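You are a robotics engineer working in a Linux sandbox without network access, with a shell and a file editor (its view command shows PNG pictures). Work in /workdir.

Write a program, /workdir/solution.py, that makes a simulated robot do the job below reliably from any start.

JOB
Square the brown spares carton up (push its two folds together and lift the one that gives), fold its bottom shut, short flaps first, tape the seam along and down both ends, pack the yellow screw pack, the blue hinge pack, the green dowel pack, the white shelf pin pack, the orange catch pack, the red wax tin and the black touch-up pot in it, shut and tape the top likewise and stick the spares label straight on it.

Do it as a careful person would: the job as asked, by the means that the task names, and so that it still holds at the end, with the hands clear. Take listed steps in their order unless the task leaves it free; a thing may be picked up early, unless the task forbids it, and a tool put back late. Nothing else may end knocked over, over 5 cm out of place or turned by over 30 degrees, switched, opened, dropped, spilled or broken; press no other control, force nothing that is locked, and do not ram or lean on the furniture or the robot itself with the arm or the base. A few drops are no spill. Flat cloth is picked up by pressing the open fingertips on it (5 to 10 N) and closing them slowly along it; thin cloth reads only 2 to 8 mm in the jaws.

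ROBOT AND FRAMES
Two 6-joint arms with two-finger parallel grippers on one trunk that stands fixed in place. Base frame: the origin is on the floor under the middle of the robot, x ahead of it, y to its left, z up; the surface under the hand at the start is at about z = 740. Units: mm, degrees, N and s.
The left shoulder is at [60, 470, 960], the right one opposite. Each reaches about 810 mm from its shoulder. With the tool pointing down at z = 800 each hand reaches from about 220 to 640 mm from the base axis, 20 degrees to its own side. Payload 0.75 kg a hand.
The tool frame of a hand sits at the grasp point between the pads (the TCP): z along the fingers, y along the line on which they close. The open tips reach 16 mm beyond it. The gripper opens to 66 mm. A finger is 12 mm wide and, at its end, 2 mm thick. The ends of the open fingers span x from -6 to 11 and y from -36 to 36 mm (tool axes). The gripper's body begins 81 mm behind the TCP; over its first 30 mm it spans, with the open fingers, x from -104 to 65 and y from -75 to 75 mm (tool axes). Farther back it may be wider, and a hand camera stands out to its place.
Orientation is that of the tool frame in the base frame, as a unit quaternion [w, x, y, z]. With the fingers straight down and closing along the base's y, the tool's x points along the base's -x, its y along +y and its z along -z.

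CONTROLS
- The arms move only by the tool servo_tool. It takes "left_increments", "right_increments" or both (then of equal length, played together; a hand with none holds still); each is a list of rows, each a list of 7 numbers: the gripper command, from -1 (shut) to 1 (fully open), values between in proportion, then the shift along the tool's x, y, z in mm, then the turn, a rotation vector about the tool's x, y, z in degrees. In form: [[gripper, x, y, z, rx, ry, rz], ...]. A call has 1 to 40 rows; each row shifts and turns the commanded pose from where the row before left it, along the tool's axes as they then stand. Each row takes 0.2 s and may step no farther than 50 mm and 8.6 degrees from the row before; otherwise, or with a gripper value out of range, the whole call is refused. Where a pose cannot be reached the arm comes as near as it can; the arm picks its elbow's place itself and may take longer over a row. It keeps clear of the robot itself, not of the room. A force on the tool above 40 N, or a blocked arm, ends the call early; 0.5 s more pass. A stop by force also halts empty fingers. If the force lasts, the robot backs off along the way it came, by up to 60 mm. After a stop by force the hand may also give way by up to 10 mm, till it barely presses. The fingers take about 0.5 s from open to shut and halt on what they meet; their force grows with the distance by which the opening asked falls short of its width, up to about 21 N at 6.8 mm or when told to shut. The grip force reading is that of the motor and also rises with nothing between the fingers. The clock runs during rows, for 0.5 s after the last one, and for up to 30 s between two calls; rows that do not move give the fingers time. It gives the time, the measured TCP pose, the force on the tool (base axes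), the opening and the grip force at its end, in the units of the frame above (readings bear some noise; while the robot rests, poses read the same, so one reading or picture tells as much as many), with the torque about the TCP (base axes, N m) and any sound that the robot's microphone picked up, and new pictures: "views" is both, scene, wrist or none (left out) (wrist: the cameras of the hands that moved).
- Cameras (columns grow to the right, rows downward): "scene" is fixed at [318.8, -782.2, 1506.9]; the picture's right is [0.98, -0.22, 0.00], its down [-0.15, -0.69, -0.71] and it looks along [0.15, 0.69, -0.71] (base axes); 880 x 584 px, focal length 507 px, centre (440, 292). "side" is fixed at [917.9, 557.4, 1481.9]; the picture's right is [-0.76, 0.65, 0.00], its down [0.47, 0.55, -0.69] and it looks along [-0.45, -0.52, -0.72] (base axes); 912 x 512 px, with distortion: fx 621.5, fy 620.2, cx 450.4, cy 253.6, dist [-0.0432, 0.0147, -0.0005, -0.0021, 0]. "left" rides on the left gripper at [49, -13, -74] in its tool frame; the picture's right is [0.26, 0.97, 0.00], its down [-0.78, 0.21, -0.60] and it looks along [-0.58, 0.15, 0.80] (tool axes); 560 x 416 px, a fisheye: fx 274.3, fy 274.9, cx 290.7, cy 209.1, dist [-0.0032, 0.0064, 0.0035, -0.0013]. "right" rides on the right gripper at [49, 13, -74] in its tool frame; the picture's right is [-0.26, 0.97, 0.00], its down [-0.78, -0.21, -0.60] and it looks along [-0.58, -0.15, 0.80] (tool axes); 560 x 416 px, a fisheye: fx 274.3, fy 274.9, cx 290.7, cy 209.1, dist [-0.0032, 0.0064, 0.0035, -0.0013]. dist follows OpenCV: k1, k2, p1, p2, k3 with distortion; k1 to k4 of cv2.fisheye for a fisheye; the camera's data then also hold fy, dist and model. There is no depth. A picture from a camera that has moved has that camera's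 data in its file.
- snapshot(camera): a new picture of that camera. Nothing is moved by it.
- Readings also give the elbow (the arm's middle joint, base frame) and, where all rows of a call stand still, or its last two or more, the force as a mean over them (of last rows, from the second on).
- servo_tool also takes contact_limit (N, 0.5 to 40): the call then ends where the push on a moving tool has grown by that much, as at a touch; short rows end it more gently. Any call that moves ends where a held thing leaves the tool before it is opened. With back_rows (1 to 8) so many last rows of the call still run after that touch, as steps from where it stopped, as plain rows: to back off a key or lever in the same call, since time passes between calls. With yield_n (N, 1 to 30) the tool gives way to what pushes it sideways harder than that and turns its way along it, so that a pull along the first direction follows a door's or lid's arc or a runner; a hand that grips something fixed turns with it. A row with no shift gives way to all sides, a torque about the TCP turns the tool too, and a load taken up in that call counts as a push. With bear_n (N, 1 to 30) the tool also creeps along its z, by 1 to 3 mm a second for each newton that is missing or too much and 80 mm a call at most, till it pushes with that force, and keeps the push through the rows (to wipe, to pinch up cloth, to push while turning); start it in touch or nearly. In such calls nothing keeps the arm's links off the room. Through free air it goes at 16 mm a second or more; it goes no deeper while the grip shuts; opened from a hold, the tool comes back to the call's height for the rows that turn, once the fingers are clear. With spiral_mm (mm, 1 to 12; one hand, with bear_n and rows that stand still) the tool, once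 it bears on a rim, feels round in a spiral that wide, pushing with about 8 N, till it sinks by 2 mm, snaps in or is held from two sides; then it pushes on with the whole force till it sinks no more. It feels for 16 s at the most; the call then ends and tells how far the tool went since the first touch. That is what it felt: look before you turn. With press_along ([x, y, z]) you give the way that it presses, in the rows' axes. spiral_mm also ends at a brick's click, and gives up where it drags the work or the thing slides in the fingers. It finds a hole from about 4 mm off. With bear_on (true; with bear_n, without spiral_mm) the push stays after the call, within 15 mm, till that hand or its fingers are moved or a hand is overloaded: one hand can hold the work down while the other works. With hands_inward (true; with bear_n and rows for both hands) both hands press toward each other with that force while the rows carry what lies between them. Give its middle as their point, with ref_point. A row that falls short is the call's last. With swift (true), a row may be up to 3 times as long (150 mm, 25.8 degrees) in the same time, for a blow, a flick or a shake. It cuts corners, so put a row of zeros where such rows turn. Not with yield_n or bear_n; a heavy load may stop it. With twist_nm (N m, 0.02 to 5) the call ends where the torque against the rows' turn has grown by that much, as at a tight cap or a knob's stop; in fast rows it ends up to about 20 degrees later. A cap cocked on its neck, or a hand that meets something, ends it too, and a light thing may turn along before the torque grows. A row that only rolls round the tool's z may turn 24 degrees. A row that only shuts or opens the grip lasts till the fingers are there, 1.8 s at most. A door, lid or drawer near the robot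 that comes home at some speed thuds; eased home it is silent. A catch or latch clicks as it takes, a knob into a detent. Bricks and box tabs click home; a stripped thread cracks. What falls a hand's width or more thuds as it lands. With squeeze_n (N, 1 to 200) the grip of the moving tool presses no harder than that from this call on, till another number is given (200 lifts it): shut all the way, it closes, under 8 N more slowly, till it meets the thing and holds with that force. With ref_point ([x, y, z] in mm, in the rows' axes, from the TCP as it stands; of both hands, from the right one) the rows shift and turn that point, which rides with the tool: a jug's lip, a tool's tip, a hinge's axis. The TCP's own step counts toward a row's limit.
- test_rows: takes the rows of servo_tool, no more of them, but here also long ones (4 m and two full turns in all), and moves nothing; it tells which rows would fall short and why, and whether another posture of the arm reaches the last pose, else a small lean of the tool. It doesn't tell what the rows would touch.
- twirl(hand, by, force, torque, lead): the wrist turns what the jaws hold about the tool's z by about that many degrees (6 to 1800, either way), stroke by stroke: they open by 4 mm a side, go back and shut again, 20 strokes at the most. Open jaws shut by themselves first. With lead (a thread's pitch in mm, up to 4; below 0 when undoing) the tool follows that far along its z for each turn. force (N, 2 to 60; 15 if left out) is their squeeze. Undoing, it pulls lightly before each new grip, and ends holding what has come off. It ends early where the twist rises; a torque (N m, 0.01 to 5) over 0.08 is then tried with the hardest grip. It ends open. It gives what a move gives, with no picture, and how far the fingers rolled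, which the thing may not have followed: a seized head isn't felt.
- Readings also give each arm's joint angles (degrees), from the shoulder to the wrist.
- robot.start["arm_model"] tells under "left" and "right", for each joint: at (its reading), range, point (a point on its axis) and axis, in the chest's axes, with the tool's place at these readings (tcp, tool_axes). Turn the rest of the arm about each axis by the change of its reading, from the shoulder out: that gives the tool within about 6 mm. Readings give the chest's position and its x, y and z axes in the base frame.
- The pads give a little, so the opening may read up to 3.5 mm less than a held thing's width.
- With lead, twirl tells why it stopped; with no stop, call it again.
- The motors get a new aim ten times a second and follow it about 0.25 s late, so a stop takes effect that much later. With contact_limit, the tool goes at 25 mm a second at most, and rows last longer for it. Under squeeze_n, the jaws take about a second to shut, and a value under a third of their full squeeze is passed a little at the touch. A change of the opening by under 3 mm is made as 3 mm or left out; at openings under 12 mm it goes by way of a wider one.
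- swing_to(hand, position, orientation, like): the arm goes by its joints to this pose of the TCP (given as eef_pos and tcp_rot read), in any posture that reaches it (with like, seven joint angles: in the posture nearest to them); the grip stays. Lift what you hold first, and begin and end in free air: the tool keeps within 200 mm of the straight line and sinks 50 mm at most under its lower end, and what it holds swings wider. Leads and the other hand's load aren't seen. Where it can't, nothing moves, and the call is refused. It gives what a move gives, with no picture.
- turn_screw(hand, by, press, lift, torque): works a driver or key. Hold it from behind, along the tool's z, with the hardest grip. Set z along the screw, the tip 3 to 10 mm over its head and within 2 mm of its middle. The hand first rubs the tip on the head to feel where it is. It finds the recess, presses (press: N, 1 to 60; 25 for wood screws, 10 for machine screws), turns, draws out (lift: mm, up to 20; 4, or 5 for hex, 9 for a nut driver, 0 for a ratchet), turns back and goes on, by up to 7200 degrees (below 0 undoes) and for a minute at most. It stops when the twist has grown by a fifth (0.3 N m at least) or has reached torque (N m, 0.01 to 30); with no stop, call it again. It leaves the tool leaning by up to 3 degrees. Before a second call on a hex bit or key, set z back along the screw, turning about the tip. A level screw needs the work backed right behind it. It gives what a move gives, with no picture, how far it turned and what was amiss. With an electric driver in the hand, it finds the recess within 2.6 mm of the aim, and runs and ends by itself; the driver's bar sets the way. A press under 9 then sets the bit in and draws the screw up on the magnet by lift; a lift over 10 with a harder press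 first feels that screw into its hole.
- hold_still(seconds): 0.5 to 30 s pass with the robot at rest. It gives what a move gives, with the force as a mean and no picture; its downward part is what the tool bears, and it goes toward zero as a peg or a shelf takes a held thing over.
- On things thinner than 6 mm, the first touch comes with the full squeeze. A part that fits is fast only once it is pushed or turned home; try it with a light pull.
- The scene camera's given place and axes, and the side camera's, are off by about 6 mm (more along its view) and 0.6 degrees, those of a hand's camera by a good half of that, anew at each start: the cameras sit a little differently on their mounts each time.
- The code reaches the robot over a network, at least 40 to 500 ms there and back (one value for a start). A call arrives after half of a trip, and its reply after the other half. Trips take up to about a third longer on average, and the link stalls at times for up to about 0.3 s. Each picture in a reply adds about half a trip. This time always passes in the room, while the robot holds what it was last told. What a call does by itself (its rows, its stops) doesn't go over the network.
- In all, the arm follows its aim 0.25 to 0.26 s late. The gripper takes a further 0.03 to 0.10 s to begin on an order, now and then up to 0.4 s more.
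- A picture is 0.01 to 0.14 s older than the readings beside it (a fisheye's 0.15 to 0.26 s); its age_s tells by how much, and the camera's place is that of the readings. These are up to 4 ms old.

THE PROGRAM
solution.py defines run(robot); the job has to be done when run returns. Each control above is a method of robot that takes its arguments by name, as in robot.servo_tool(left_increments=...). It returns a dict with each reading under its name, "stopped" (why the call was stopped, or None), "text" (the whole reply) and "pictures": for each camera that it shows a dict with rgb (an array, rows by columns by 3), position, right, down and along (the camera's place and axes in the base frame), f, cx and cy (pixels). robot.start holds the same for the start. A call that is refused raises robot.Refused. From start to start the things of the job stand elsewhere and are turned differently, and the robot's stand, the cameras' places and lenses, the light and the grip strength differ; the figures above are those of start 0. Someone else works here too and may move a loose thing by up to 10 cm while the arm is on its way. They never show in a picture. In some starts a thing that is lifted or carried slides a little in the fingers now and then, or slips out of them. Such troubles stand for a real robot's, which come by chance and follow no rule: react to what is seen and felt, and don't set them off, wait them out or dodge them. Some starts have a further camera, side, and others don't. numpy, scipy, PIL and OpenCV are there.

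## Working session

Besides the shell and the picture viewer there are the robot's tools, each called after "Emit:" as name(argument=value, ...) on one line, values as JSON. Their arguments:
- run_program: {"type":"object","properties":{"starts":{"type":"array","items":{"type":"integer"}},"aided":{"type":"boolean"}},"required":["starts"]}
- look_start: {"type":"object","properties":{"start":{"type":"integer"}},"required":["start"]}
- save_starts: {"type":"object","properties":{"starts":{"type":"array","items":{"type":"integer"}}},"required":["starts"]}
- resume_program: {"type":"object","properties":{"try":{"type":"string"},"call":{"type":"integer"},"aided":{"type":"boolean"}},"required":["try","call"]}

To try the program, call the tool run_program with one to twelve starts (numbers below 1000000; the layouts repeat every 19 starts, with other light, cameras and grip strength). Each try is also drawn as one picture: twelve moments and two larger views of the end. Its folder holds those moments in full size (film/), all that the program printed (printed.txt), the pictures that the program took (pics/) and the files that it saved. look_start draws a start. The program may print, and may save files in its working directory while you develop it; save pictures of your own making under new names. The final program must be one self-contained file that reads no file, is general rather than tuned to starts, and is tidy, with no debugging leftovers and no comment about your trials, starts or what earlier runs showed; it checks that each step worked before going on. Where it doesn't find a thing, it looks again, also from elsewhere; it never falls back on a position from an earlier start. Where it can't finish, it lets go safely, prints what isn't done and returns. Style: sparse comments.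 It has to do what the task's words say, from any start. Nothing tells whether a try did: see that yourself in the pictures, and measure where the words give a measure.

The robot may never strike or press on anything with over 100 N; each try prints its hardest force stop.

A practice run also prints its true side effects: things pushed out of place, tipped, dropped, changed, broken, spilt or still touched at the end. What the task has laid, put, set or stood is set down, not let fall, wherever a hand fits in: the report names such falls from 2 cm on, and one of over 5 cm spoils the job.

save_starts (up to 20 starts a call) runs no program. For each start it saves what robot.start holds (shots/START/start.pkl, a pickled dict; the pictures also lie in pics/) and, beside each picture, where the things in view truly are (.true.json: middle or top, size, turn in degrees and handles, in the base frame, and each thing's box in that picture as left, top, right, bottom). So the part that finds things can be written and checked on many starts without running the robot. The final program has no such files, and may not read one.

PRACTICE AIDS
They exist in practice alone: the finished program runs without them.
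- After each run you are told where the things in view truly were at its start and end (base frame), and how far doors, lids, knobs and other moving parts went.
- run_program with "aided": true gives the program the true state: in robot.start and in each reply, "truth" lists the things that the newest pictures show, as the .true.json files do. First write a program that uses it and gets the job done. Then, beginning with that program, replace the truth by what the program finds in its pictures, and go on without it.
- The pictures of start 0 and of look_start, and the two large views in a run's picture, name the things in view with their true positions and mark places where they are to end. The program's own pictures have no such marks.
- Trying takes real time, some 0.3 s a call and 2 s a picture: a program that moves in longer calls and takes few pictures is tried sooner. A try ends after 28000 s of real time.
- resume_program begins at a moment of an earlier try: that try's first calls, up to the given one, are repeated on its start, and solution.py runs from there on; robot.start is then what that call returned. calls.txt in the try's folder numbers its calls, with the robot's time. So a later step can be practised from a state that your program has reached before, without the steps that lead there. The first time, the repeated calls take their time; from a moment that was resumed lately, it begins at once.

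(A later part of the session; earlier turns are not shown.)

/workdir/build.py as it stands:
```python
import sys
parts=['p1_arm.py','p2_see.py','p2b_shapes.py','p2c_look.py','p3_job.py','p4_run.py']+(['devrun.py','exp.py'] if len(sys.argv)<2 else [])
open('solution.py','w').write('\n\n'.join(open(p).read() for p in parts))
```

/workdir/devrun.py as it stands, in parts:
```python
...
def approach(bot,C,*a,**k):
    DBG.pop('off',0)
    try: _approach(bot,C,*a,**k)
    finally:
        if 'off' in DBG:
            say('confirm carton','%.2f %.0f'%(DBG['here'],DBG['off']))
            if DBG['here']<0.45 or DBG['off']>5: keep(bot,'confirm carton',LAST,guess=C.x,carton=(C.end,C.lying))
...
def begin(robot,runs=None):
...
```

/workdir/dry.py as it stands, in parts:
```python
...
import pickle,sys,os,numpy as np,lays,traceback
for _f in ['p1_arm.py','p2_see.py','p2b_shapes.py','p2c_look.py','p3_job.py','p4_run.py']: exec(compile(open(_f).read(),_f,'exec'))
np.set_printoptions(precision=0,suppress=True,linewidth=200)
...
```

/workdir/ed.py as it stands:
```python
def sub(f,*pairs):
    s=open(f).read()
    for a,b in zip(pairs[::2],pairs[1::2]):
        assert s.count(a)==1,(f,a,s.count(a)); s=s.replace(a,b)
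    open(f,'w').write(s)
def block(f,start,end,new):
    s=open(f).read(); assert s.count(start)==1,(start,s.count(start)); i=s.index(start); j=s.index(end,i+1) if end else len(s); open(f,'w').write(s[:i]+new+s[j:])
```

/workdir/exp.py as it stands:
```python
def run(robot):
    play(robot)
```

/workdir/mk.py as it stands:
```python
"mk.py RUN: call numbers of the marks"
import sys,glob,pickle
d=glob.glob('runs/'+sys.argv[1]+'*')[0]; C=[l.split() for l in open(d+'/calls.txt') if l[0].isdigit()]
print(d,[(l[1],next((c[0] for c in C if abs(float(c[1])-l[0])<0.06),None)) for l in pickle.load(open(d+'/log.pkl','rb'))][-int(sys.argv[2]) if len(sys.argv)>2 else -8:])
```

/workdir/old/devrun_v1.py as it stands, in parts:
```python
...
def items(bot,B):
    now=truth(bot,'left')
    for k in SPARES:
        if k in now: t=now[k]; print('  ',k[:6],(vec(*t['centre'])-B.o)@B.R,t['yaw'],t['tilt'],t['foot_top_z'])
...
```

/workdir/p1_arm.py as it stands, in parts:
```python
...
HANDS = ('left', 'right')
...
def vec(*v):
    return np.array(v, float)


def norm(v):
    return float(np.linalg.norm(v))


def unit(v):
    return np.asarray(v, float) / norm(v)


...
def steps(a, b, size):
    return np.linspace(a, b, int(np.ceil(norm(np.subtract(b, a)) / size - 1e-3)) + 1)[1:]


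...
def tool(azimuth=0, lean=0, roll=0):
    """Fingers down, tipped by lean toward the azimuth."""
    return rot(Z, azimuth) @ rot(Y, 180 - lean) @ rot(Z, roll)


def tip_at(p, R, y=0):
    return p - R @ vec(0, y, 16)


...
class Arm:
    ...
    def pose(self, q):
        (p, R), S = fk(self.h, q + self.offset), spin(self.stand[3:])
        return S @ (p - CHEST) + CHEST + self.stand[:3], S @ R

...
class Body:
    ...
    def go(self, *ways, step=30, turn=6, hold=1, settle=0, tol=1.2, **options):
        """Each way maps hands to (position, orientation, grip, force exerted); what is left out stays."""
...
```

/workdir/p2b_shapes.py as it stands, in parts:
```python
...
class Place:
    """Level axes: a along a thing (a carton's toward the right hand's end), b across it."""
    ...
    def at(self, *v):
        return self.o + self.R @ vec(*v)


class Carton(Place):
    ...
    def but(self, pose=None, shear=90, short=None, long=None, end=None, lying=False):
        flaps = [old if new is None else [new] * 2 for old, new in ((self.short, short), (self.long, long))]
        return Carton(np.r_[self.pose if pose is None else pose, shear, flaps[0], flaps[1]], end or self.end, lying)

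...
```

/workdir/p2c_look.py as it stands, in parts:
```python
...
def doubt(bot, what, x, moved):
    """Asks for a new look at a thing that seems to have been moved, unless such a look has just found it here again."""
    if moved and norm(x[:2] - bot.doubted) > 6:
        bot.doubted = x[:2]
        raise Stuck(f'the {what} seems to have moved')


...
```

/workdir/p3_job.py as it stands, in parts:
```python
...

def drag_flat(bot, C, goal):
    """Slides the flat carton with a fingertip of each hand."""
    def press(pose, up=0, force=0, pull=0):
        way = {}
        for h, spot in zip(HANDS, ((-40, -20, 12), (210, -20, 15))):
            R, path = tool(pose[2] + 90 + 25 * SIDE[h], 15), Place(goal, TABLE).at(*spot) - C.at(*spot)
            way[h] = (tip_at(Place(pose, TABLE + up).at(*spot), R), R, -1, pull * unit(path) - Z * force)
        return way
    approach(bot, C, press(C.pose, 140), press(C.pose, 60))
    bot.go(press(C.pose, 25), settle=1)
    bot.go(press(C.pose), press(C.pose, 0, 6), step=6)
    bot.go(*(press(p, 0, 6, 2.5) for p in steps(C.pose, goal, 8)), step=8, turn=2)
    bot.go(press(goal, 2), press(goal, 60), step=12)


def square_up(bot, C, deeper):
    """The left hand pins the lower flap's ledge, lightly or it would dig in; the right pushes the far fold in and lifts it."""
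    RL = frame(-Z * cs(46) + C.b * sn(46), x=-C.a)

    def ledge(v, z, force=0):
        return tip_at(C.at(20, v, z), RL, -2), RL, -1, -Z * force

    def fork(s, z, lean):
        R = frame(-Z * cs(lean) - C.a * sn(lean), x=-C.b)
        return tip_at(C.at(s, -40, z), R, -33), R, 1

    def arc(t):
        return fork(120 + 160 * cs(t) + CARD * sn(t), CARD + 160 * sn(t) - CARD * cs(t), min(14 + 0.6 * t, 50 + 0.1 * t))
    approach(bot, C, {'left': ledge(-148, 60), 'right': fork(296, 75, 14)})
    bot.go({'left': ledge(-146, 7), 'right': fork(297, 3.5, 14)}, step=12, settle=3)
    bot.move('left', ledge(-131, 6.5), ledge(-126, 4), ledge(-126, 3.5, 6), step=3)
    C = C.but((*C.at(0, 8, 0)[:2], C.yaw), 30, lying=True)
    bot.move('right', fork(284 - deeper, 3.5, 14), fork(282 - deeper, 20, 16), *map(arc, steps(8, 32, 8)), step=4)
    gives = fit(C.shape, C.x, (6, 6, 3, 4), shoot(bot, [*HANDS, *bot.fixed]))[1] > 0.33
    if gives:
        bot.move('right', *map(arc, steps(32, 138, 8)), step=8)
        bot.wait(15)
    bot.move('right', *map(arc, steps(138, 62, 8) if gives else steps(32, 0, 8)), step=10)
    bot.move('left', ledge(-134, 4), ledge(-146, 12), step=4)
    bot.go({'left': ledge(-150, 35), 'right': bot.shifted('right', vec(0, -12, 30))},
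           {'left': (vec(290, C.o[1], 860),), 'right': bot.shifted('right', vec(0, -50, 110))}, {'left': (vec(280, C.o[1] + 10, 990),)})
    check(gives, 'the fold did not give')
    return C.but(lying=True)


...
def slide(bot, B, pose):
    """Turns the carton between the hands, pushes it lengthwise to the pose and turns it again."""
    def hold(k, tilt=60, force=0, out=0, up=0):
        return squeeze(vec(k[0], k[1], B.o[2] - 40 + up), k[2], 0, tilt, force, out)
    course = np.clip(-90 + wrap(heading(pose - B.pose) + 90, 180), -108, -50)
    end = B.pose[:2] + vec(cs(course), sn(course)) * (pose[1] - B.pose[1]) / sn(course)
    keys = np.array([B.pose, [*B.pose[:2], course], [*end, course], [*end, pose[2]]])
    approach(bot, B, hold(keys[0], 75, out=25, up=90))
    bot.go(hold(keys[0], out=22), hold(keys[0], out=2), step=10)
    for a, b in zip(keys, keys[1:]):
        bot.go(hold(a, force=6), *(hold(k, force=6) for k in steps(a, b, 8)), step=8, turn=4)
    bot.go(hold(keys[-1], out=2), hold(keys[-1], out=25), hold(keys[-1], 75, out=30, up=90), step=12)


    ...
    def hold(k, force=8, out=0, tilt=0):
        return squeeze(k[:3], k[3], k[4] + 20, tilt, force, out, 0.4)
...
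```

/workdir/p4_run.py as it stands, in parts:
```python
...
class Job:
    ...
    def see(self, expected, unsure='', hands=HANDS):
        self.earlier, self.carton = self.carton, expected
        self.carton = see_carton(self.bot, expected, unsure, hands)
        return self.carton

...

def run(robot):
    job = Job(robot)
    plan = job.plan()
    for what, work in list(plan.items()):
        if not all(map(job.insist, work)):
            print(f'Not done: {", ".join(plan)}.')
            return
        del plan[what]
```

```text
truly, at the start (base frame, mm): brown spares carton middle [442.0, 68.0, 742.0], turned -91.0 degrees; yellow screw pack middle [336.0, 259.0, 766.0], turned -87.0 degrees; brown spares carton inside top [398.0, 69.0, 828.0], turned -91.0 degrees; blue hinge pack middle [337.0, 359.0, 762.0], turned -94.0 degrees; green dowel pack middle [416.0, 258.0, 769.0], turned -96.0 degrees; white shelf pin pack middle [417.0, 358.0, 764.0], turned -85.0 degrees; orange catch pack middle [496.0, 257.0, 763.0], turned -89.0 degrees; red wax tin middle [502.0, 356.0, 761.0], turned -91.0 degrees; black touch-up pot middle [576.0, 260.0, 769.0], turned -91.0 degrees; spares label middle [510.0, -480.0, 824.0], turned -90.0 degrees; brown spares carton back bottom flap middle [346.0, -100.0, 752.0], turned to 0.0 degrees (shut 90.0, open 0.0); brown spares carton back wall middle [440.0, -102.0, 752.0], turned to 178.0 degrees (shut 90.0, open 0.0); brown spares carton front bottom flap middle [348.0, 69.0, 742.0], turned to 0.0 degrees (shut 90.0, open 0.0); brown spares carton left bottom flap middle [353.0, 104.0, 749.0], turned to 0.0 degrees (shut 90.0, open 0.0); brown spares carton left wall middle [443.0, 103.0, 749.0], turned to 2.0 degrees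 (shut 90.0, open 0.0); brown spares carton back top flap middle [533.0, -103.0, 752.0], turned to 0.0 degrees (shut 90.0, open 0.0)
truly, at the end (base frame, mm): brown spares carton middle [519.0, -11.0, 792.0], turned -7.0 degrees; spares label middle [514.0, -59.0, 845.0], turned -98.0 degrees; brown spares carton back top flap middle [502.0, -141.0, 843.0], turned to 90.1 degrees (shut 90.0, open 0.0); brown spares carton back wall middle [497.0, -183.0, 792.0], turned to 90.2 degrees (shut 90.0, open 0.0); brown spares carton right top flap middle [586.0, -107.0, 839.0], turned to 89.9 degrees (shut 90.0, open 0.0); brown spares carton left top flap middle [430.0, -87.0, 839.0], turned to 89.9 degrees (shut 90.0, open 0.0); brown spares carton front top flap middle [513.0, -54.0, 843.0], turned to 90.2 degrees (shut 90.0, open 0.0); brown spares carton right wall middle [628.0, -113.0, 792.0], turned to 89.8 degrees (shut 90.0, open 0.0); red carton tape gun middle [516.0, -342.0, 778.0], turned 0.0 degrees; brown spares carton left wall middle [387.0, -82.0, 792.0], turned to 89.8 degrees (shut 90.0, open 0.0); brown spares carton front bottom flap middle [513.0, -54.0, 742.0], turned to 90.0 degrees (shut 90.0, open 0.0); tape gun board middle [515.0, -410.0, 744.0], turned -90.0 degrees; label feeder middle [536.0, -480.0, 786.0], turned -90.0 degrees
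truly, parts that move: brown spares carton back bottom flap turns from 90 (shut) to 0 (open) degrees: 0 at the start, 0 to 90.3 on the way, 90 at the end; brown spares carton back wall turns from 90 (shut) to 0 (open) degrees: 178 at the start, 45 to 178 on the way, 90.2 at the end; brown spares carton front bottom flap turns from 90 (shut) to 0 (open) degrees: 0 at the start, 0 to 90.3 on the way, 90 at the end; brown spares carton left bottom flap turns from 90 (shut) to 0 (open) degrees: 0 at the start, -0.1 to 140.8 on the way, 89.7 at the end; brown spares carton left wall turns from 90 (shut) to 0 (open) degrees: 2 at the start, 2 to 93.4 on the way, 89.8 at the end; brown spares carton back top flap turns from 90 (shut) to 0 (open) degrees: 0 at the start, -93 to 90.4 on the way, 90.1 at the end; brown spares carton left top flap turns from 90 (shut) to 0 (open) degrees: 0 at the start, -87.4 to 135.3 on the way, 89.9 at the end; brown spares carton front top flap turns from 90 (shut) to 0 (open) degrees: 0 at the start, -93.6 to 90.4 on the way, 90.2 at the end
Trouble: it found no way there; nothing moved.
  at (20, 'fetch_label') t=1348
finished t=1442 cpu 62 rss 257

start 11: the program ran to its end; ended at 672 s after 337 calls; force stops 0; side effects: none; picture: runs/066_start11/film.png
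truly, at the start (base frame, mm): brown spares carton middle [460.0, 41.0, 742.0], turned -88.0 degrees; yellow screw pack middle [326.0, 293.0, 766.0], turned -92.0 degrees; brown spares carton inside top [415.0, 39.0, 828.0], turned -88.0 degrees; blue hinge pack middle [336.0, 393.0, 762.0], turned -99.0 degrees; green dowel pack middle [406.0, 285.0, 769.0], turned -101.0 degrees; white shelf pin pack middle [416.0, 385.0, 764.0], turned -90.0 degrees; orange catch pack middle [485.0, 277.0, 763.0], turned -94.0 degrees; red wax tin middle [500.0, 376.0, 761.0], turned -96.0 degrees; black touch-up pot middle [565.0, 274.0, 769.0], turned -96.0 degrees; spares label middle [508.0, -474.0, 824.0], turned -90.0 degrees; brown spares carton back bottom flap middle [374.0, -133.0, 752.0], turned to 0.0 degrees (shut 90.0, open 0.0); brown spares carton front bottom flap middle [366.0, 37.0, 742.0], turned to 0.0 degrees (shut 90.0, open 0.0); brown spares carton back wall middle [467.0, -129.0, 752.0], turned to 178.0 degrees (shut 90.0, open 0.0); brown spares carton left bottom flap middle [369.0, 72.0, 749.0], turned to 0.0 degrees (shut 90.0, open 0.0); brown spares carton left wall middle [458.0, 76.0, 749.0], turned to 2.0 degrees (shut 90.0, open 0.0); spares board middle [450.0, 331.0, 744.0], turned -96.0 degrees
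truly, at the end (base frame, mm): brown spares carton middle [488.0, -4.0, 876.0], turned -87.0 degrees; yellow screw pack middle [326.0, 293.0, 766.0], turned -92.0 degrees; brown spares carton inside top [574.0, 0.0, 921.0], turned -87.0 degrees; blue hinge pack middle [336.0, 393.0, 762.0], turned -99.0 degrees; green dowel pack middle [406.0, 285.0, 769.0], turned -101.0 degrees; white shelf pin pack middle [416.0, 385.0, 764.0], turned -90.0 degrees; orange catch pack middle [485.0, 277.0, 763.0], turned -94.0 degrees; red wax tin middle [500.0, 376.0, 761.0], turned -96.0 degrees; black touch-up pot middle [565.0, 274.0, 769.0], turned -96.0 degrees; spares label middle [508.0, -474.0, 824.0], turned -90.0 degrees; spares board middle [450.0, 331.0, 744.0], turned -96.0 degrees; label feeder middle [534.0, -474.0, 786.0], turned -90.0 degrees; tape gun board middle [513.0, -404.0, 744.0], turned -90.0 degrees; red carton tape gun middle [516.0, -337.0, 778.0], turned 0.0 degrees; orange work shirt middle [423.0, 630.0, 751.0], its own corners (two of the hem, then the upper outer ends) [[580.0, 676.0, 748.0], [580.0, 584.0, 750.0], [478.0, 530.0, 750.0], [478.0, 731.0, 750.0]], the middle of its top edge [606.0, 630.0, 742.0], 29% lying open; brown spares carton left wall middle [568.0, 122.0, 876.0], turned to 90.0 degrees (shut 90.0, open 0.0)
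truly, parts that move: brown spares carton back bottom flap turns from 90 (shut) to 0 (open) degrees: 0 at the start, -1.2 to 90.3 on the way, 90.2 at the end; brown spares carton front bottom flap turns from 90 (shut) to 0 (open) degrees: 0 at the start, -0.3 to 90.3 on the way, 90.1 at the end; brown spares carton back wall turns from 90 (shut) to 0 (open) degrees: 178 at the start, 45 to 178 on the way, 90 at the end; brown spares carton left bottom flap turns from 90 (shut) to 0 (open) degrees: 0 at the start, -1 to 140.5 on the way, 89.9 at the end; brown spares carton left wall turns from 90 (shut) to 0 (open) degrees: 2 at the start, 2 to 93.4 on the way, 90 at the end; brown spares carton left top flap turns from 90 (shut) to 0 (open) degrees: 0 at the start, 0 to 0 on the way, -0 at the end; brown spares carton front top flap turns from 90 (shut) to 0 (open) degrees: 0 at the start, 0 to 0 on the way, 0 at the end; brown spares carton back top flap turns from 90 (shut) to 0 (open) degrees: 0 at the start, 0 to 1.1 on the way, 1.1 at the end
Trouble: the right hand cannot reach [658. -99. 898.].
  at (6, 'turn_over') t=608
Trouble: the right hand cannot reach [658. -99. 898.].
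  at (6, 'turn_over') t=645
Trouble: the carton was not found.
  at (6, 'turn_over') t=664
Trouble: the carton was not found.
  at (6, 'turn_over') t=668
GAVE UP 6 turn_over

start 12: the program ran to its end; ended at 1374 s after 643 calls; force stops 0; side effects: none; picture: runs/066_start12/film.png
truly, at the start (base frame, mm): brown spares carton middle [458.0, 62.0, 742.0], turned -92.0 degrees; yellow screw pack middle [340.0, 250.0, 766.0], turned -86.0 degrees; brown spares carton inside top [414.0, 64.0, 828.0], turned -92.0 degrees; blue hinge pack middle [340.0, 350.0, 762.0], turned -93.0 degrees; green dowel pack middle [420.0, 250.0, 769.0], turned -95.0 degrees; white shelf pin pack middle [420.0, 350.0, 764.0], turned -84.0 degrees; orange catch pack middle [500.0, 250.0, 763.0], turned -88.0 degrees; red wax tin middle [505.0, 350.0, 761.0], turned -90.0 degrees; black touch-up pot middle [580.0, 255.0, 769.0], turned -90.0 degrees; spares label middle [530.0, -507.0, 824.0], turned -81.0 degrees; brown spares carton back bottom flap middle [358.0, -104.0, 752.0], turned to 0.0 degrees (shut 90.0, open 0.0); brown spares carton front bottom flap middle [364.0, 66.0, 742.0], turned to 0.0 degrees (shut 90.0, open 0.0); brown spares carton left bottom flap middle [370.0, 101.0, 749.0], turned to 0.0 degrees (shut 90.0, open 0.0); brown spares carton back wall middle [452.0, -107.0, 752.0], turned to 178.0 degrees (shut 90.0, open 0.0); brown spares carton left wall middle [459.0, 97.0, 749.0], turned to 2.0 degrees (shut 90.0, open 0.0); brown spares carton back top flap middle [546.0, -111.0, 752.0], turned to 0.0 degrees (shut 90.0, open 0.0)
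truly, at the end (base frame, mm): brown spares carton middle [399.0, -48.0, 792.0], turned -29.0 degrees; spares label middle [378.0, -89.0, 845.0], turned -119.0 degrees; brown spares carton back top flap middle [337.0, -163.0, 843.0], turned to 90.1 degrees (shut 90.0, open 0.0); brown spares carton back wall middle [316.0, -201.0, 792.0], turned to 90.0 degrees (shut 90.0, open 0.0); spares board middle [460.0, 300.0, 744.0], turned -90.0 degrees; brown spares carton right top flap middle [427.0, -162.0, 839.0], turned to 90.0 degrees (shut 90.0, open 0.0); red carton tape gun middle [523.0, -373.0, 778.0], turned 10.0 degrees; label feeder middle [556.0, -503.0, 786.0], turned -81.0 degrees; tape gun board middle [524.0, -437.0, 744.0], turned -81.0 degrees; orange work shirt middle [423.0, 630.0, 751.0], its own corners (two of the hem, then the upper outer ends) [[581.0, 675.0, 748.0], [581.0, 583.0, 750.0], [478.0, 530.0, 750.0], [478.0, 731.0, 750.0]], the middle of its top edge [606.0, 630.0, 742.0], 29% lying open; brown spares carton right wall middle [465.0, -183.0, 792.0], turned to 90.0 degrees (shut 90.0, open 0.0); brown spares carton left top flap middle [289.0, -87.0, 839.0], turned to 90.0 degrees (shut 90.0, open 0.0); brown spares carton front top flap middle [379.0, -86.0, 843.0], turned to 90.3 degrees (shut 90.0, open 0.0)
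truly, parts that move: brown spares carton back bottom flap turns from 90 (shut) to 0 (open) degrees: 0 at the start, -0.8 to 90.3 on the way, 90 at the end; brown spares carton front bottom flap turns from 90 (shut) to 0 (open) degrees: 0 at the start, -3.6 to 90.3 on the way, 90 at the end; brown spares carton left bottom flap turns from 90 (shut) to 0 (open) degrees: 0 at the start, -0.4 to 140.5 on the way, 89.7 at the end; brown spares carton back wall turns from 90 (shut) to 0 (open) degrees: 178 at the start, 45 to 178 on the way, 90 at the end; brown spares carton left wall turns from 90 (shut) to 0 (open) degrees: 2 at the start, 2 to 93.5 on the way, 90 at the end; brown spares carton back top flap turns from 90 (shut) to 0 (open) degrees: 0 at the start, -96.3 to 90.3 on the way, 90.1 at the end; brown spares carton left top flap turns from 90 (shut) to 0 (open) degrees: 0 at the start, -87.7 to 135.2 on the way, 90 at the end; brown spares carton front top flap turns from 90 (shut) to 0 (open) degrees: 0 at the start, -92 to 90.3 on the way, 90.3 at the end
finished t=1374 cpu 61 rss 257

start 13: the program ran to its end; ended at 858 s after 400 calls; force stops 3, the hardest at 40 N; side effects: sp carton is still touched; picture: runs/066_start13/film.png
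truly, at the start (base frame, mm): brown spares carton middle [430.0, 26.0, 742.0], turned -98.0 degrees; yellow screw pack middle [328.0, 327.0, 766.0], turned -109.0 degrees; brown spares carton inside top [386.0, 33.0, 828.0], turned -98.0 degrees; blue hinge pack middle [367.0, 419.0, 762.0], turned -116.0 degrees; green dowel pack middle [402.0, 295.0, 769.0], turned -118.0 degrees; white shelf pin pack middle [441.0, 387.0, 764.0], turned -107.0 degrees; orange catch pack middle [475.0, 264.0, 763.0], turned -111.0 degrees; red wax tin middle [519.0, 354.0, 761.0], turned -113.0 degrees; black touch-up pot middle [551.0, 238.0, 769.0], turned -113.0 degrees; spares label middle [500.0, -492.0, 824.0], turned -85.0 degrees; brown spares carton front bottom flap middle [337.0, 40.0, 742.0], turned to 0.0 degrees (shut 90.0, open 0.0); brown spares carton left bottom flap middle [346.0, 74.0, 749.0], turned to 0.0 degrees (shut 90.0, open 0.0); brown spares carton left wall middle [435.0, 61.0, 749.0], turned to 2.0 degrees (shut 90.0, open 0.0); brown spares carton back bottom flap middle [313.0, -128.0, 752.0], turned to 0.0 degrees (shut 90.0, open 0.0); brown spares carton back wall middle [406.0, -142.0, 752.0], turned to 178.0 degrees (shut 90.0, open 0.0); brown spares carton front top flap middle [523.0, 13.0, 742.0], turned to 0.0 degrees (shut 90.0, open 0.0)
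truly, at the end (base frame, mm): brown spares carton middle [211.0, -35.0, 872.0], turned -72.0 degrees; yellow screw pack middle [328.0, 327.0, 766.0], turned -109.0 degrees; brown spares carton inside top [293.0, -9.0, 919.0], turned -72.0 degrees; blue hinge pack middle [367.0, 419.0, 762.0], turned -116.0 degrees; green dowel pack middle [402.0, 296.0, 769.0], turned -118.0 degrees; white shelf pin pack middle [441.0, 388.0, 764.0], turned -107.0 degrees; orange catch pack middle [476.0, 265.0, 763.0], turned -111.0 degrees; red wax tin middle [519.0, 355.0, 761.0], turned -113.0 degrees; black touch-up pot middle [551.0, 239.0, 769.0], turned -113.0 degrees; spares label middle [500.0, -492.0, 824.0], turned -85.0 degrees; spares board middle [458.0, 326.0, 744.0], turned -113.0 degrees; brown spares carton left wall middle [256.0, 110.0, 874.0], turned to 92.1 degrees (shut 90.0, open 0.0); label feeder middle [526.0, -490.0, 786.0], turned -85.0 degrees; brown spares carton left bottom flap middle [269.0, 69.0, 921.0], turned to 89.7 degrees (shut 90.0, open 0.0); brown spares carton right wall middle [331.0, -122.0, 875.0], turned to 92.1 degrees (shut 90.0, open 0.0); tape gun board middle [499.0, -422.0, 744.0], turned -85.0 degrees
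truly, parts that move: brown spares carton front bottom flap turns from 90 (shut) to 0 (open) degrees: 0 at the start, -0.6 to 90.3 on the way, 89.9 at the end; brown spares carton left bottom flap turns from 90 (shut) to 0 (open) degrees: 0 at the start, 0 to 140.9 on the way, 89.7 at the end; brown spares carton left wall turns from 90 (shut) to 0 (open) degrees: 2 at the start, 2 to 93.5 on the way, 92.1 at the end; brown spares carton back bottom flap turns from 90 (shut) to 0 (open) degrees: 0 at the start, -0.4 to 90.3 on the way, 89.9 at the end; brown spares carton back wall turns from 90 (shut) to 0 (open) degrees: 178 at the start, 45 to 178 on the way, 87.9 at the end; brown spares carton front top flap turns from 90 (shut) to 0 (open) degrees: 0 at the start, -0.2 to 0 on the way, -0.2 at the end; brown spares carton left top flap turns from 90 (shut) to 0 (open) degrees: 0 at the start, 0 to 1.4 on the way, 0.4 at the end; brown spares carton back top flap turns from 90 (shut) to 0 (open) degrees: 0 at the start, -0.1 to 0 on the way, -0.1 at the end
Trouble: stopped in row 21 (left hand): the force on the tool passed its limit at 40 N (the readings are from after the stop); the commanded pose is now the measured one.
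  at (6, 'turn_over') t=653
Trouble: stopped in row 12 (left hand): the force on the tool passed its limit at 40 N (the readings are from after the stop); the commanded pose is now the measured one.
  at (6, 'turn_over') t=700
Trouble: the carton was not found.
  at (6, 'turn_over') t=790
Trouble: stopped in row 21 (left hand): the force on the tool passed its limit at 40 N (the readings are from after the stop); the commanded pose is now the measured one.
  at (6, 'turn_over') t=836
GAVE UP 6 turn_over

start 15: the program ran to its end; ended at 1529 s after 690 calls; force stops 0; side effects: none; picture: runs/066_start15/film.png
truly, at the start (base frame, mm): brown spares carton middle [419.0, 47.0, 742.0], turned -92.0 degrees; yellow screw pack middle [340.0, 250.0, 766.0], turned -86.0 degrees; brown spares carton inside top [374.0, 48.0, 828.0], turned -92.0 degrees; blue hinge pack middle [340.0, 350.0, 762.0], turned -93.0 degrees; green dowel pack middle [420.0, 250.0, 769.0], turned -95.0 degrees; white shelf pin pack middle [420.0, 350.0, 764.0], turned -84.0 degrees; orange catch pack middle [500.0, 250.0, 763.0], turned -88.0 degrees; red wax tin middle [505.0, 350.0, 761.0], turned -90.0 degrees; black touch-up pot middle [580.0, 255.0, 769.0], turned -90.0 degrees; spares label middle [506.0, -473.0, 824.0], turned -81.0 degrees; spares board middle [460.0, 300.0, 744.0], turned -90.0 degrees; brown spares carton back bottom flap middle [319.0, -119.0, 752.0], turned to 0.0 degrees (shut 90.0, open 0.0); brown spares carton left wall middle [420.0, 82.0, 749.0], turned to 2.0 degrees (shut 90.0, open 0.0); brown spares carton right bottom flap middle [321.0, -155.0, 745.0], turned to -0.0 degrees (shut 90.0, open 0.0); brown spares carton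 left top flap middle [510.0, 79.0, 749.0], turned to 0.0 degrees (shut 90.0, open 0.0); brown spares carton front bottom flap middle [325.0, 50.0, 742.0], turned to 0.0 degrees (shut 90.0, open 0.0)
truly, at the end (base frame, mm): brown spares carton middle [389.0, -43.0, 792.0], turned -27.0 degrees; spares label middle [368.0, -80.0, 845.0], turned -117.0 degrees; spares board middle [460.0, 300.0, 744.0], turned -90.0 degrees; brown spares carton back top flap middle [330.0, -159.0, 843.0], turned to 90.1 degrees (shut 90.0, open 0.0); brown spares carton back wall middle [310.0, -197.0, 792.0], turned to 90.2 degrees (shut 90.0, open 0.0); label feeder middle [531.0, -469.0, 786.0], turned -81.0 degrees; red carton tape gun middle [495.0, -337.0, 778.0], turned 10.0 degrees; tape gun board middle [499.0, -403.0, 744.0], turned -81.0 degrees; brown spares carton right top flap middle [419.0, -156.0, 839.0], turned to 90.0 degrees (shut 90.0, open 0.0); orange work shirt middle [423.0, 630.0, 751.0], its own corners (two of the hem, then the upper outer ends) [[580.0, 676.0, 748.0], [580.0, 584.0, 750.0], [478.0, 530.0, 750.0], [478.0, 731.0, 750.0]], the middle of its top edge [606.0, 630.0, 742.0], 29% lying open; brown spares carton left top flap middle [279.0, -84.0, 839.0], turned to 90.0 degrees (shut 90.0, open 0.0); brown spares carton front top flap middle [369.0, -81.0, 843.0], turned to 90.3 degrees (shut 90.0, open 0.0)
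truly, parts that move: brown spares carton back bottom flap turns from 90 (shut) to 0 (open) degrees: 0 at the start, -0.1 to 90.3 on the way, 90 at the end; brown spares carton left wall turns from 90 (shut) to 0 (open) degrees: 2 at the start, 2 to 93.4 on the way, 89.8 at the end; brown spares carton right bottom flap turns from 90 (shut) to 0 (open) degrees: -0 at the start, -0.5 to 140.3 on the way, 89.7 at the end; brown spares carton left top flap turns from 90 (shut) to 0 (open) degrees: 0 at the start, -88.2 to 135.3 on the way, 90 at the end; brown spares carton front bottom flap turns from 90 (shut) to 0 (open) degrees: 0 at the start, -3.8 to 90.3 on the way, 90 at the end; brown spares carton left bottom flap turns from 90 (shut) to 0 (open) degrees: 0 at the start, -1.1 to 140.3 on the way, 89.7 at the end; brown spares carton front top flap turns from 90 (shut) to 0 (open) degrees: 0 at the start, -89.3 to 90.3 on the way, 90.3 at the end; brown spares carton back wall turns from 90 (shut) to 0 (open) degrees: 178 at the start, 45 to 178 on the way, 90.2 at the end
Trouble: the fold did not give.
  at (1, 'square') t=194
finished t=1529 cpu 62 rss 257

start 16: the program ran to its end; ended at 674 s after 336 calls; force stops 0; side effects: none; picture: runs/066_start16/film.png
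truly, at the start (base frame, mm): brown spares carton middle [416.0, 28.0, 742.0], turned -87.0 degrees; yellow screw pack middle [287.0, 244.0, 766.0], turned -85.0 degrees; brown spares carton inside top [372.0, 25.0, 828.0], turned -87.0 degrees; blue hinge pack middle [286.0, 344.0, 762.0], turned -92.0 degrees; green dowel pack middle [367.0, 245.0, 769.0], turned -94.0 degrees; white shelf pin pack middle [366.0, 345.0, 764.0], turned -83.0 degrees; orange catch pack middle [447.0, 245.0, 763.0], turned -87.0 degrees; red wax tin middle [451.0, 345.0, 761.0], turned -89.0 degrees; black touch-up pot middle [527.0, 251.0, 769.0], turned -89.0 degrees; spares label middle [435.0, -497.0, 824.0], turned -100.0 degrees; brown spares carton back bottom flap middle [332.0, -147.0, 752.0], turned to 0.0 degrees (shut 90.0, open 0.0); brown spares carton back wall middle [426.0, -142.0, 752.0], turned to 178.0 degrees (shut 90.0, open 0.0); brown spares carton front bottom flap middle [323.0, 23.0, 742.0], turned to 0.0 degrees (shut 90.0, open 0.0); brown spares carton left bottom flap middle [324.0, 58.0, 749.0], turned to 0.0 degrees (shut 90.0, open 0.0); spares board middle [407.0, 295.0, 744.0], turned -89.0 degrees; brown spares carton left wall middle [414.0, 63.0, 749.0], turned to 2.0 degrees (shut 90.0, open 0.0)
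truly, at the end (base frame, mm): brown spares carton middle [494.0, -6.0, 876.0], turned -87.0 degrees; yellow screw pack middle [287.0, 244.0, 766.0], turned -85.0 degrees; brown spares carton inside top [581.0, -1.0, 921.0], turned -87.0 degrees; blue hinge pack middle [286.0, 344.0, 762.0], turned -92.0 degrees; green dowel pack middle [366.0, 253.0, 769.0], turned -92.0 degrees; white shelf pin pack middle [366.0, 345.0, 764.0], turned -83.0 degrees; orange catch pack middle [447.0, 245.0, 763.0], turned -87.0 degrees; red wax tin middle [451.0, 345.0, 761.0], turned -89.0 degrees; black touch-up pot middle [527.0, 251.0, 769.0], turned -89.0 degrees; spares label middle [435.0, -497.0, 824.0], turned -100.0 degrees; label feeder middle [460.0, -502.0, 786.0], turned -100.0 degrees; spares board middle [407.0, 295.0, 744.0], turned -89.0 degrees; red carton tape gun middle [466.0, -365.0, 778.0], turned -9.0 degrees; tape gun board middle [452.0, -429.0, 744.0], turned -100.0 degrees; orange work shirt middle [373.0, 630.0, 751.0], its own corners (two of the hem, then the upper outer ends) [[530.0, 676.0, 748.0], [530.0, 584.0, 750.0], [428.0, 530.0, 750.0], [428.0, 731.0, 750.0]], the middle of its top edge [556.0, 630.0, 742.0], 29% lying open; brown spares carton left wall middle [574.0, 120.0, 876.0], turned to 89.2 degrees (shut 90.0, open 0.0)
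truly, parts that move: brown spares carton back bottom flap turns from 90 (shut) to 0 (open) degrees: 0 at the start, -2.4 to 90.3 on the way, 90.2 at the end; brown spares carton back wall turns from 90 (shut) to 0 (open) degrees: 178 at the start, 47.2 to 178 on the way, 90.8 at the end; brown spares carton front bottom flap turns from 90 (shut) to 0 (open) degrees: 0 at the start, -0.1 to 90.3 on the way, 90.1 at the end; brown spares carton left bottom flap turns from 90 (shut) to 0 (open) degrees: 0 at the start, 0 to 140.9 on the way, 89.9 at the end; brown spares carton left wall turns from 90 (shut) to 0 (open) degrees: 2 at the start, 2 to 90.4 on the way, 89.2 at the end; brown spares carton left top flap turns from 90 (shut) to 0 (open) degrees: 0 at the start, 0 to 0 on the way, -0 at the end; brown spares carton front top flap turns from 90 (shut) to 0 (open) degrees: 0 at the start, 0 to 0.8 on the way, 0.8 at the end; brown spares carton back top flap turns from 90 (shut) to 0 (open) degrees: 0 at the start, 0 to 0 on the way, 0 at the end
Trouble: the right hand cannot reach [ 664. -103.  897.].
  at (6, 'turn_over') t=609
Trouble: the right hand cannot reach [ 664. -103.  897.].
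  at (6, 'turn_over') t=646
Trouble: the carton was not found.
  at (6, 'turn_over') t=666
Trouble: the carton was not found.
  at (6, 'turn_over') t=670
GAVE UP 6 turn_over

start 17: the program ran to its end; ended at 839 s after 409 calls; force stops 0; side effects: none; picture: runs/066_start17/film.png
truly, at the start (base frame, mm): brown spares carton middle [403.0, 52.0, 742.0], turned -87.0 degrees; yellow screw pack middle [340.0, 250.0, 766.0], turned -86.0 degrees; brown spares carton inside top [358.0, 50.0, 828.0], turned -87.0 degrees; blue hinge pack middle [340.0, 350.0, 762.0], turned -93.0 degrees; green dowel pack middle [420.0, 250.0, 769.0], turned -95.0 degrees; white shelf pin pack middle [420.0, 350.0, 764.0], turned -84.0 degrees; orange catch pack middle [500.0, 250.0, 763.0], turned -88.0 degrees; red wax tin middle [505.0, 350.0, 761.0], turned -90.0 degrees; black touch-up pot middle [580.0, 255.0, 769.0], turned -90.0 degrees; spares label middle [435.0, -500.0, 824.0], turned -97.0 degrees; brown spares carton front bottom flap middle [309.0, 48.0, 742.0], turned to 0.0 degrees (shut 90.0, open 0.0); brown spares carton left bottom flap middle [312.0, 83.0, 749.0], turned to 0.0 degrees (shut 90.0, open 0.0); brown spares carton back bottom flap middle [317.0, -122.0, 752.0], turned to 0.0 degrees (shut 90.0, open 0.0); brown spares carton left wall middle [401.0, 87.0, 749.0], turned to 2.0 degrees (shut 90.0, open 0.0); brown spares carton back wall middle [411.0, -117.0, 752.0], turned to 178.0 degrees (shut 90.0, open 0.0); brown spares carton right wall middle [413.0, -153.0, 745.0], turned to 2.0 degrees (shut 90.0, open 0.0)
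truly, at the end (base frame, mm): brown spares carton middle [823.0, 5.0, 792.0], turned -85.0 degrees; yellow screw pack middle [340.0, 252.0, 766.0], turned -85.0 degrees; brown spares carton inside top [736.0, -2.0, 748.0], turned -85.0 degrees; blue hinge pack middle [340.0, 350.0, 762.0], turned -93.0 degrees; green dowel pack middle [419.0, 263.0, 769.0], turned -90.0 degrees; white shelf pin pack middle [420.0, 350.0, 764.0], turned -84.0 degrees; orange catch pack middle [500.0, 250.0, 763.0], turned -88.0 degrees; red wax tin middle [505.0, 350.0, 761.0], turned -90.0 degrees; black touch-up pot middle [580.0, 255.0, 769.0], turned -90.0 degrees; spares label middle [435.0, -500.0, 824.0], turned -97.0 degrees; label feeder middle [461.0, -503.0, 786.0], turned -97.0 degrees; red carton tape gun middle [459.0, -366.0, 778.0], turned -5.0 degrees; tape gun board middle [448.0, -431.0, 744.0], turned -97.0 degrees; spares board middle [460.0, 300.0, 744.0], turned -90.0 degrees; orange work shirt middle [423.0, 630.0, 751.0], its own corners (two of the hem, then the upper outer ends) [[581.0, 675.0, 748.0], [581.0, 583.0, 750.0], [478.0, 530.0, 750.0], [478.0, 731.0, 750.0]], the middle of its top edge [606.0, 630.0, 742.0], 29% lying open
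truly, parts that move: brown spares carton front bottom flap turns from 90 (shut) to 0 (open) degrees: 0 at the start, -0.8 to 90.3 on the way, 90.1 at the end; brown spares carton left bottom flap turns from 90 (shut) to 0 (open) degrees: 0 at the start, -0.5 to 140.6 on the way, 89.9 at the end; brown spares carton back bottom flap turns from 90 (shut) to 0 (open) degrees: 0 at the start, -1.9 to 90.3 on the way, 90.2 at the end; brown spares carton left wall turns from 90 (shut) to 0 (open) degrees: 2 at the start, 2 to 90.8 on the way, 89.8 at the end; brown spares carton back wall turns from 90 (shut) to 0 (open) degrees: 178 at the start, 47.7 to 178 on the way, 90.2 at the end; brown spares carton right wall turns from 90 (shut) to 0 (open) degrees: 2 at the start, 2 to 132.3 on the way, 89.8 at the end; brown spares carton left top flap turns from 90 (shut) to 0 (open) degrees: 0 at the start, -0.1 to 0.1 on the way, -0.1 at the end; brown spares carton front top flap turns from 90 (shut) to 0 (open) degrees: 0 at the start, 0 to 1.2 on the way, 1.2 at the end
Trouble: the fold did not give.
  at (1, 'square') t=198
Trouble: the carton was not found.
  at (6, 'turn_over') t=714
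Trouble: the carton was not found.
  at (6, 'turn_over') t=749
Trouble: the carton was not found.
  at (6, 'turn_over') t=790
Trouble: the carton was not found.
  at (6, 'turn_over') t=826
GAVE UP 6 turn_over
```

```bash
cd /workdir && python - <<'E'
from ed import *
sub('p2c_look.py','if moved and norm(x[:2] - bot.doubted) > 6:','if moved and norm(np.subtract(x[:2], bot.doubted)) > 6:')
E
for s in 1 4 7 8 9 10 11 12 13 15 16 17; do echo "== $s $(grep -h work runs/066_start$s/notes.txt | cut -c6-)"; awk '/MARK 5/{f=1} /MARK 6/{f=0} {if($2=="carton"&&!g)last=$0; if(f){if(!g)print last; g=1; if($2=="carton")print}}' runs/066_start$s/notes.txt | awk '{printf "%s:(%s %s %s)e(%s %s) ", $1,$3,$4,$5,$13,$14}' | cut -c1-260; echo; done
```

```text
== 1 work [482.  45. -94.] inset 0.0 taping [ 358. -113.  -29.]
649:(358 -120 -29)e(-2 -2) 683:(486 0 -90)e(-2 -1) 707:(567 0 -85)e(-2 0) 742:(567 -1 -85)e(-2 0) 

== 4 work [482.  73. -92.] inset 0.0 taping [ 358. -113.  -29.]
600:(357 -115 -29)e(-3 -2) 638:(317 4 -93)e(-1 -2) 666:(427 2 -87)e(-1 -3) 703:(485 -1 -89)e(-2 -4) 

== 7 work [482.  49. -90.] inset 47.0 taping [ 390.  -117.   -33.6]
565:(389 -116 -37)e(3 3) 601:(444 1 -89)e(3 3) 636:(479 -2 -89)e(1 1) 

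== 8 work [476.  69. -92.] inset 0.0 taping [ 358. -125.  -29.]
638:(361 -124 -30)e(3 2) 681:(283 5 -93)e(1 2) 708:(283 6 -93)e(1 4) 766:(295 6 -72)e(1 3) 815:(294 -1 -72)e(1 2) 

== 9 work [482.  45. -90.] inset 0.0 taping [ 358. -133.  -29.]
542:(360 -135 -29)e(0 -2) 575:(448 -2 -90)e(-1 0) 606:(482 3 -89)e(0 4) 

== 10 work [482.  45. -90.] inset 0.0 taping [ 358. -121.  -29.]
550:(358 -122 -29)e(1 -2) 584:(396 0 -90)e(0 -1) 618:(487 -6 -90)e(0 -7) 

== 11 work [482.  53. -90.] inset 0.0 taping [ 358. -113.  -29.]
542:(358 -112 -31)e(-1 0) 575:(491 -2 -92)e(-2 -1) 599:(573 -1 -87)e(-2 -2) 633:(573 -1 -87)e(-2 -2) 

== 12 work [482.  45. -90.] inset 0.0 taping [ 358. -133.  -29.]
536:(359 -131 -30)e(-1 -2) 568:(478 -1 -92)e(1 -2) 598:(486 0 -88)e(0 -2) 

== 13 work [482.  41. -90.] inset 0.0 taping [ 358. -133.  -29.]
598:(360 -132 -30)e(-1 -2) 635:(281 7 -93)e(-4 -1) 680:(292 4 -71)e(-2 -1) 726:(291 -4 -72)e(-2 -1) 761:(291 0 -92)e(-2 -2) 815:(294 3 -92)e(-2 1) 

== 15 work [482.  69. -90.] inset 0.0 taping [ 358. -125.  -29.]
626:(358 -128 -30)e(4 1) 661:(422 0 -89)e(3 2) 695:(481 -3 -89)e(4 -1) 

== 16 work [482.  49. -90.] inset 0.0 taping [ 358. -133.  -29.]
542:(359 -131 -33)e(-3 -1) 576:(499 -1 -92)e(-3 0) 600:(578 -2 -86)e(-3 1) 634:(578 -2 -87)e(-3 1) 

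== 17 work [482.  53. -90.] inset 0.0 taping [ 358. -133.  -29.]
639:(358 -133 -30)e(2 -1) 676:(475 -1 -91)e(2 0) 
```

```bash
cd /workdir && export OMP_NUM_THREADS=1 && python - <<'E'
from ed import *
block('p3_job.py','def drag_flat(','def square_up(',
'''def drag(bot, C, goal):
    """Slides the flat or the taped carton with a fingertip of each hand pressed on it."""
    spots, force = (((-40, -20, 12), (210, -20, 15)), 6) if C.flat else (((-90, 45, 2), (90, -45, 2)), FORCE[0])

    def press(pose, up=0, force=0, pull=0):
        way = {}
        for h, spot, azimuth in zip(HANDS, spots, (-25 if C.flat else -55, 25)):
            R, path = tool(azimuth, 15), Place(goal, C.o[2]).at(*spot) - C.at(*spot)
            way[h] = (tip_at(Place(pose, C.o[2] + up).at(*spot), R), R, -1, pull * unit(path) - Z * force)
        return way
    approach(bot, C, press(C.pose, 140 if C.flat else 80), press(C.pose, 60))
    bot.go(press(C.pose, 25), settle=1)
    bot.go(press(C.pose), press(C.pose, 0, force), step=6)
    bot.go(*(press(p, 0, force, 0.4 * force) for p in steps(C.pose, goal, 8)), step=8, turn=2)
    bot.go(press(goal, 2), press(goal, 60), step=12)


FORCE = [6, 6]


''')
sub('p3_job.py',"bot.go(hold(a, force=6), *(hold(k, force=6) for k in steps(a, b, 8)), step=8, turn=4)","bot.go(hold(a, force=FORCE[1]), *(hold(k, force=FORCE[1]) for k in steps(a, b, 8)), step=8, turn=4)")
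sub('p4_run.py','drag_flat(','drag(')
open('exp.py','w').write('''def run(robot):
    begin(robot); J=JOB; bot=J.bot; MODE['step']=(6,'exp'); home=J.carton.pose.copy(); goal=vec(420,0,-90)
    def show(k,to):
        C=J.see(J.carton.but(to,short=90,long=90)); print(k,to,'->',C.x[:4],[round(t['now']) for n,t in T.items() if 'top flap' in n])
    for f,to in ((5,goal),(5,home),(3,goal),(8,home)):
        FORCE[0]=f; drag(bot,J.carton.but(short=90,long=90),to); show('drag %d'%f,to)
    FORCE[1]=0; slide(bot,J.carton.but(short=90,long=90),goal); show('cage',goal)
''')
E
python build.py && python mk.py 066_start1 | grep -o '[^;]*5 seal[^;]*' | head -2; python mk.py 066_start13 | grep -o '[^;]*5 seal[^;]*' | head -2
```

```text
runs/066_start13 [('0 look_around', '55'), ('1 square', '97'), ('2 stand', '116'), ('3 short_flaps', '132'), ('4 to_taping', '151'), ('5 seal', '246')]
```

Emit:
resume_program(try="066_start13", call=246, aided=true)

```text
start 13: the program ran to its end; ended at 762 s after 77 calls; force stops 0; side effects: none; picture: runs/067_start13/film.png
truly, at the start (base frame, mm): brown spares carton middle [430.0, 26.0, 742.0], turned -98.0 degrees; yellow screw pack middle [328.0, 327.0, 766.0], turned -109.0 degrees; brown spares carton inside top [386.0, 33.0, 828.0], turned -98.0 degrees; blue hinge pack middle [367.0, 419.0, 762.0], turned -116.0 degrees; green dowel pack middle [402.0, 295.0, 769.0], turned -118.0 degrees; white shelf pin pack middle [441.0, 387.0, 764.0], turned -107.0 degrees; orange catch pack middle [475.0, 264.0, 763.0], turned -111.0 degrees; red wax tin middle [519.0, 354.0, 761.0], turned -113.0 degrees; black touch-up pot middle [551.0, 238.0, 769.0], turned -113.0 degrees; spares label middle [500.0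, -492.0, 824.0], turned -85.0 degrees; brown spares carton front bottom flap middle [337.0, 40.0, 742.0], turned to 0.0 degrees (shut 90.0, open 0.0); brown spares carton left bottom flap middle [346.0, 74.0, 749.0], turned to 0.0 degrees (shut 90.0, open 0.0); brown spares carton left wall middle [435.0, 61.0, 749.0], turned to 2.0 degrees (shut 90.0, open 0.0); brown spares carton back bottom flap middle [313.0, -128.0, 752.0], turned to 0.0 degrees (shut 90.0, open 0.0); brown spares carton back wall middle [406.0, -142.0, 752.0], turned to 178.0 degrees (shut 90.0, open 0.0); brown spares carton front top flap middle [523.0, 13.0, 742.0], turned to 0.0 degrees (shut 90.0, open 0.0)
truly, at the end (base frame, mm): brown spares carton middle [312.0, 1.0, 876.0], turned -90.0 degrees; yellow screw pack middle [328.0, 327.0, 766.0], turned -109.0 degrees; brown spares carton inside top [399.0, 2.0, 921.0], turned -90.0 degrees; blue hinge pack middle [367.0, 419.0, 762.0], turned -116.0 degrees; green dowel pack middle [402.0, 296.0, 769.0], turned -118.0 degrees; white shelf pin pack middle [441.0, 388.0, 764.0], turned -107.0 degrees; orange catch pack middle [476.0, 265.0, 763.0], turned -111.0 degrees; red wax tin middle [519.0, 355.0, 761.0], turned -113.0 degrees; black touch-up pot middle [551.0, 239.0, 769.0], turned -113.0 degrees; spares label middle [500.0, -492.0, 824.0], turned -85.0 degrees; brown spares carton left bottom flap middle [398.0, 80.0, 923.0], turned to 90.0 degrees (shut 90.0, open 0.0); brown spares carton left wall middle [398.0, 123.0, 876.0], turned to 89.5 degrees (shut 90.0, open 0.0); brown spares carton right bottom flap middle [400.0, -78.0, 923.0], turned to 90.0 degrees (shut 90.0, open 0.0); brown spares carton right wall middle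 [400.0, -121.0, 876.0], turned to 89.5 degrees (shut 90.0, open 0.0); brown spares carton front bottom flap middle [355.0, 1.0, 927.0], turned to 90.2 degrees (shut 90.0, open 0.0); brown spares carton back bottom flap middle [443.0, 1.0, 927.0], turned to 90.2 degrees (shut 90.0, open 0.0)
truly, parts that move: brown spares carton front bottom flap turns from 90 (shut) to 0 (open) degrees: 0 at the start, -0.6 to 90.3 on the way, 90.2 at the end; brown spares carton left bottom flap turns from 90 (shut) to 0 (open) degrees: 0 at the start, 0 to 140.9 on the way, 90 at the end; brown spares carton left wall turns from 90 (shut) to 0 (open) degrees: 2 at the start, 2 to 93.5 on the way, 89.5 at the end; brown spares carton back bottom flap turns from 90 (shut) to 0 (open) degrees: 0 at the start, -0.4 to 90.3 on the way, 90.2 at the end; brown spares carton back wall turns from 90 (shut) to 0 (open) degrees: 178 at the start, 45 to 178 on the way, 90.4 at the end; brown spares carton front top flap turns from 90 (shut) to 0 (open) degrees: 0 at the start, -1.8 to 0.6 on the way, -0.2 at the end; brown spares carton left top flap turns from 90 (shut) to 0 (open) degrees: 0 at the start, 0 to 1.4 on the way, 1.3 at the end; brown spares carton back top flap turns from 90 (shut) to 0 (open) degrees: 0 at the start, -0.1 to 1 on the way, 1 at the end
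resumed 5 seal /workdir/runs/066_start13/log.pkl 0.32360679774992246
drag 5 [420.   0. -90.] -> [415.1  -6.3 -86.   88.8] [1, 0, 0, 0]
drag 5 [ 359.8 -131.8  -29.5] -> [ 362.5 -125.7  -34.2   90.5] [1, 0, 0, 0]
drag 3 [420.   0. -90.] -> [412.8  -7.4 -84.3  88.6] [1, 0, 0, 0]
drag 8 [ 359.8 -131.8  -29.5] -> [ 361.  -126.9  -33.    90.7] [1, 0, 0, 0]
cage [420.   0. -90.] -> [399.1  -0.3 -89.5  88.9] [1, 0, 0, 0]
```

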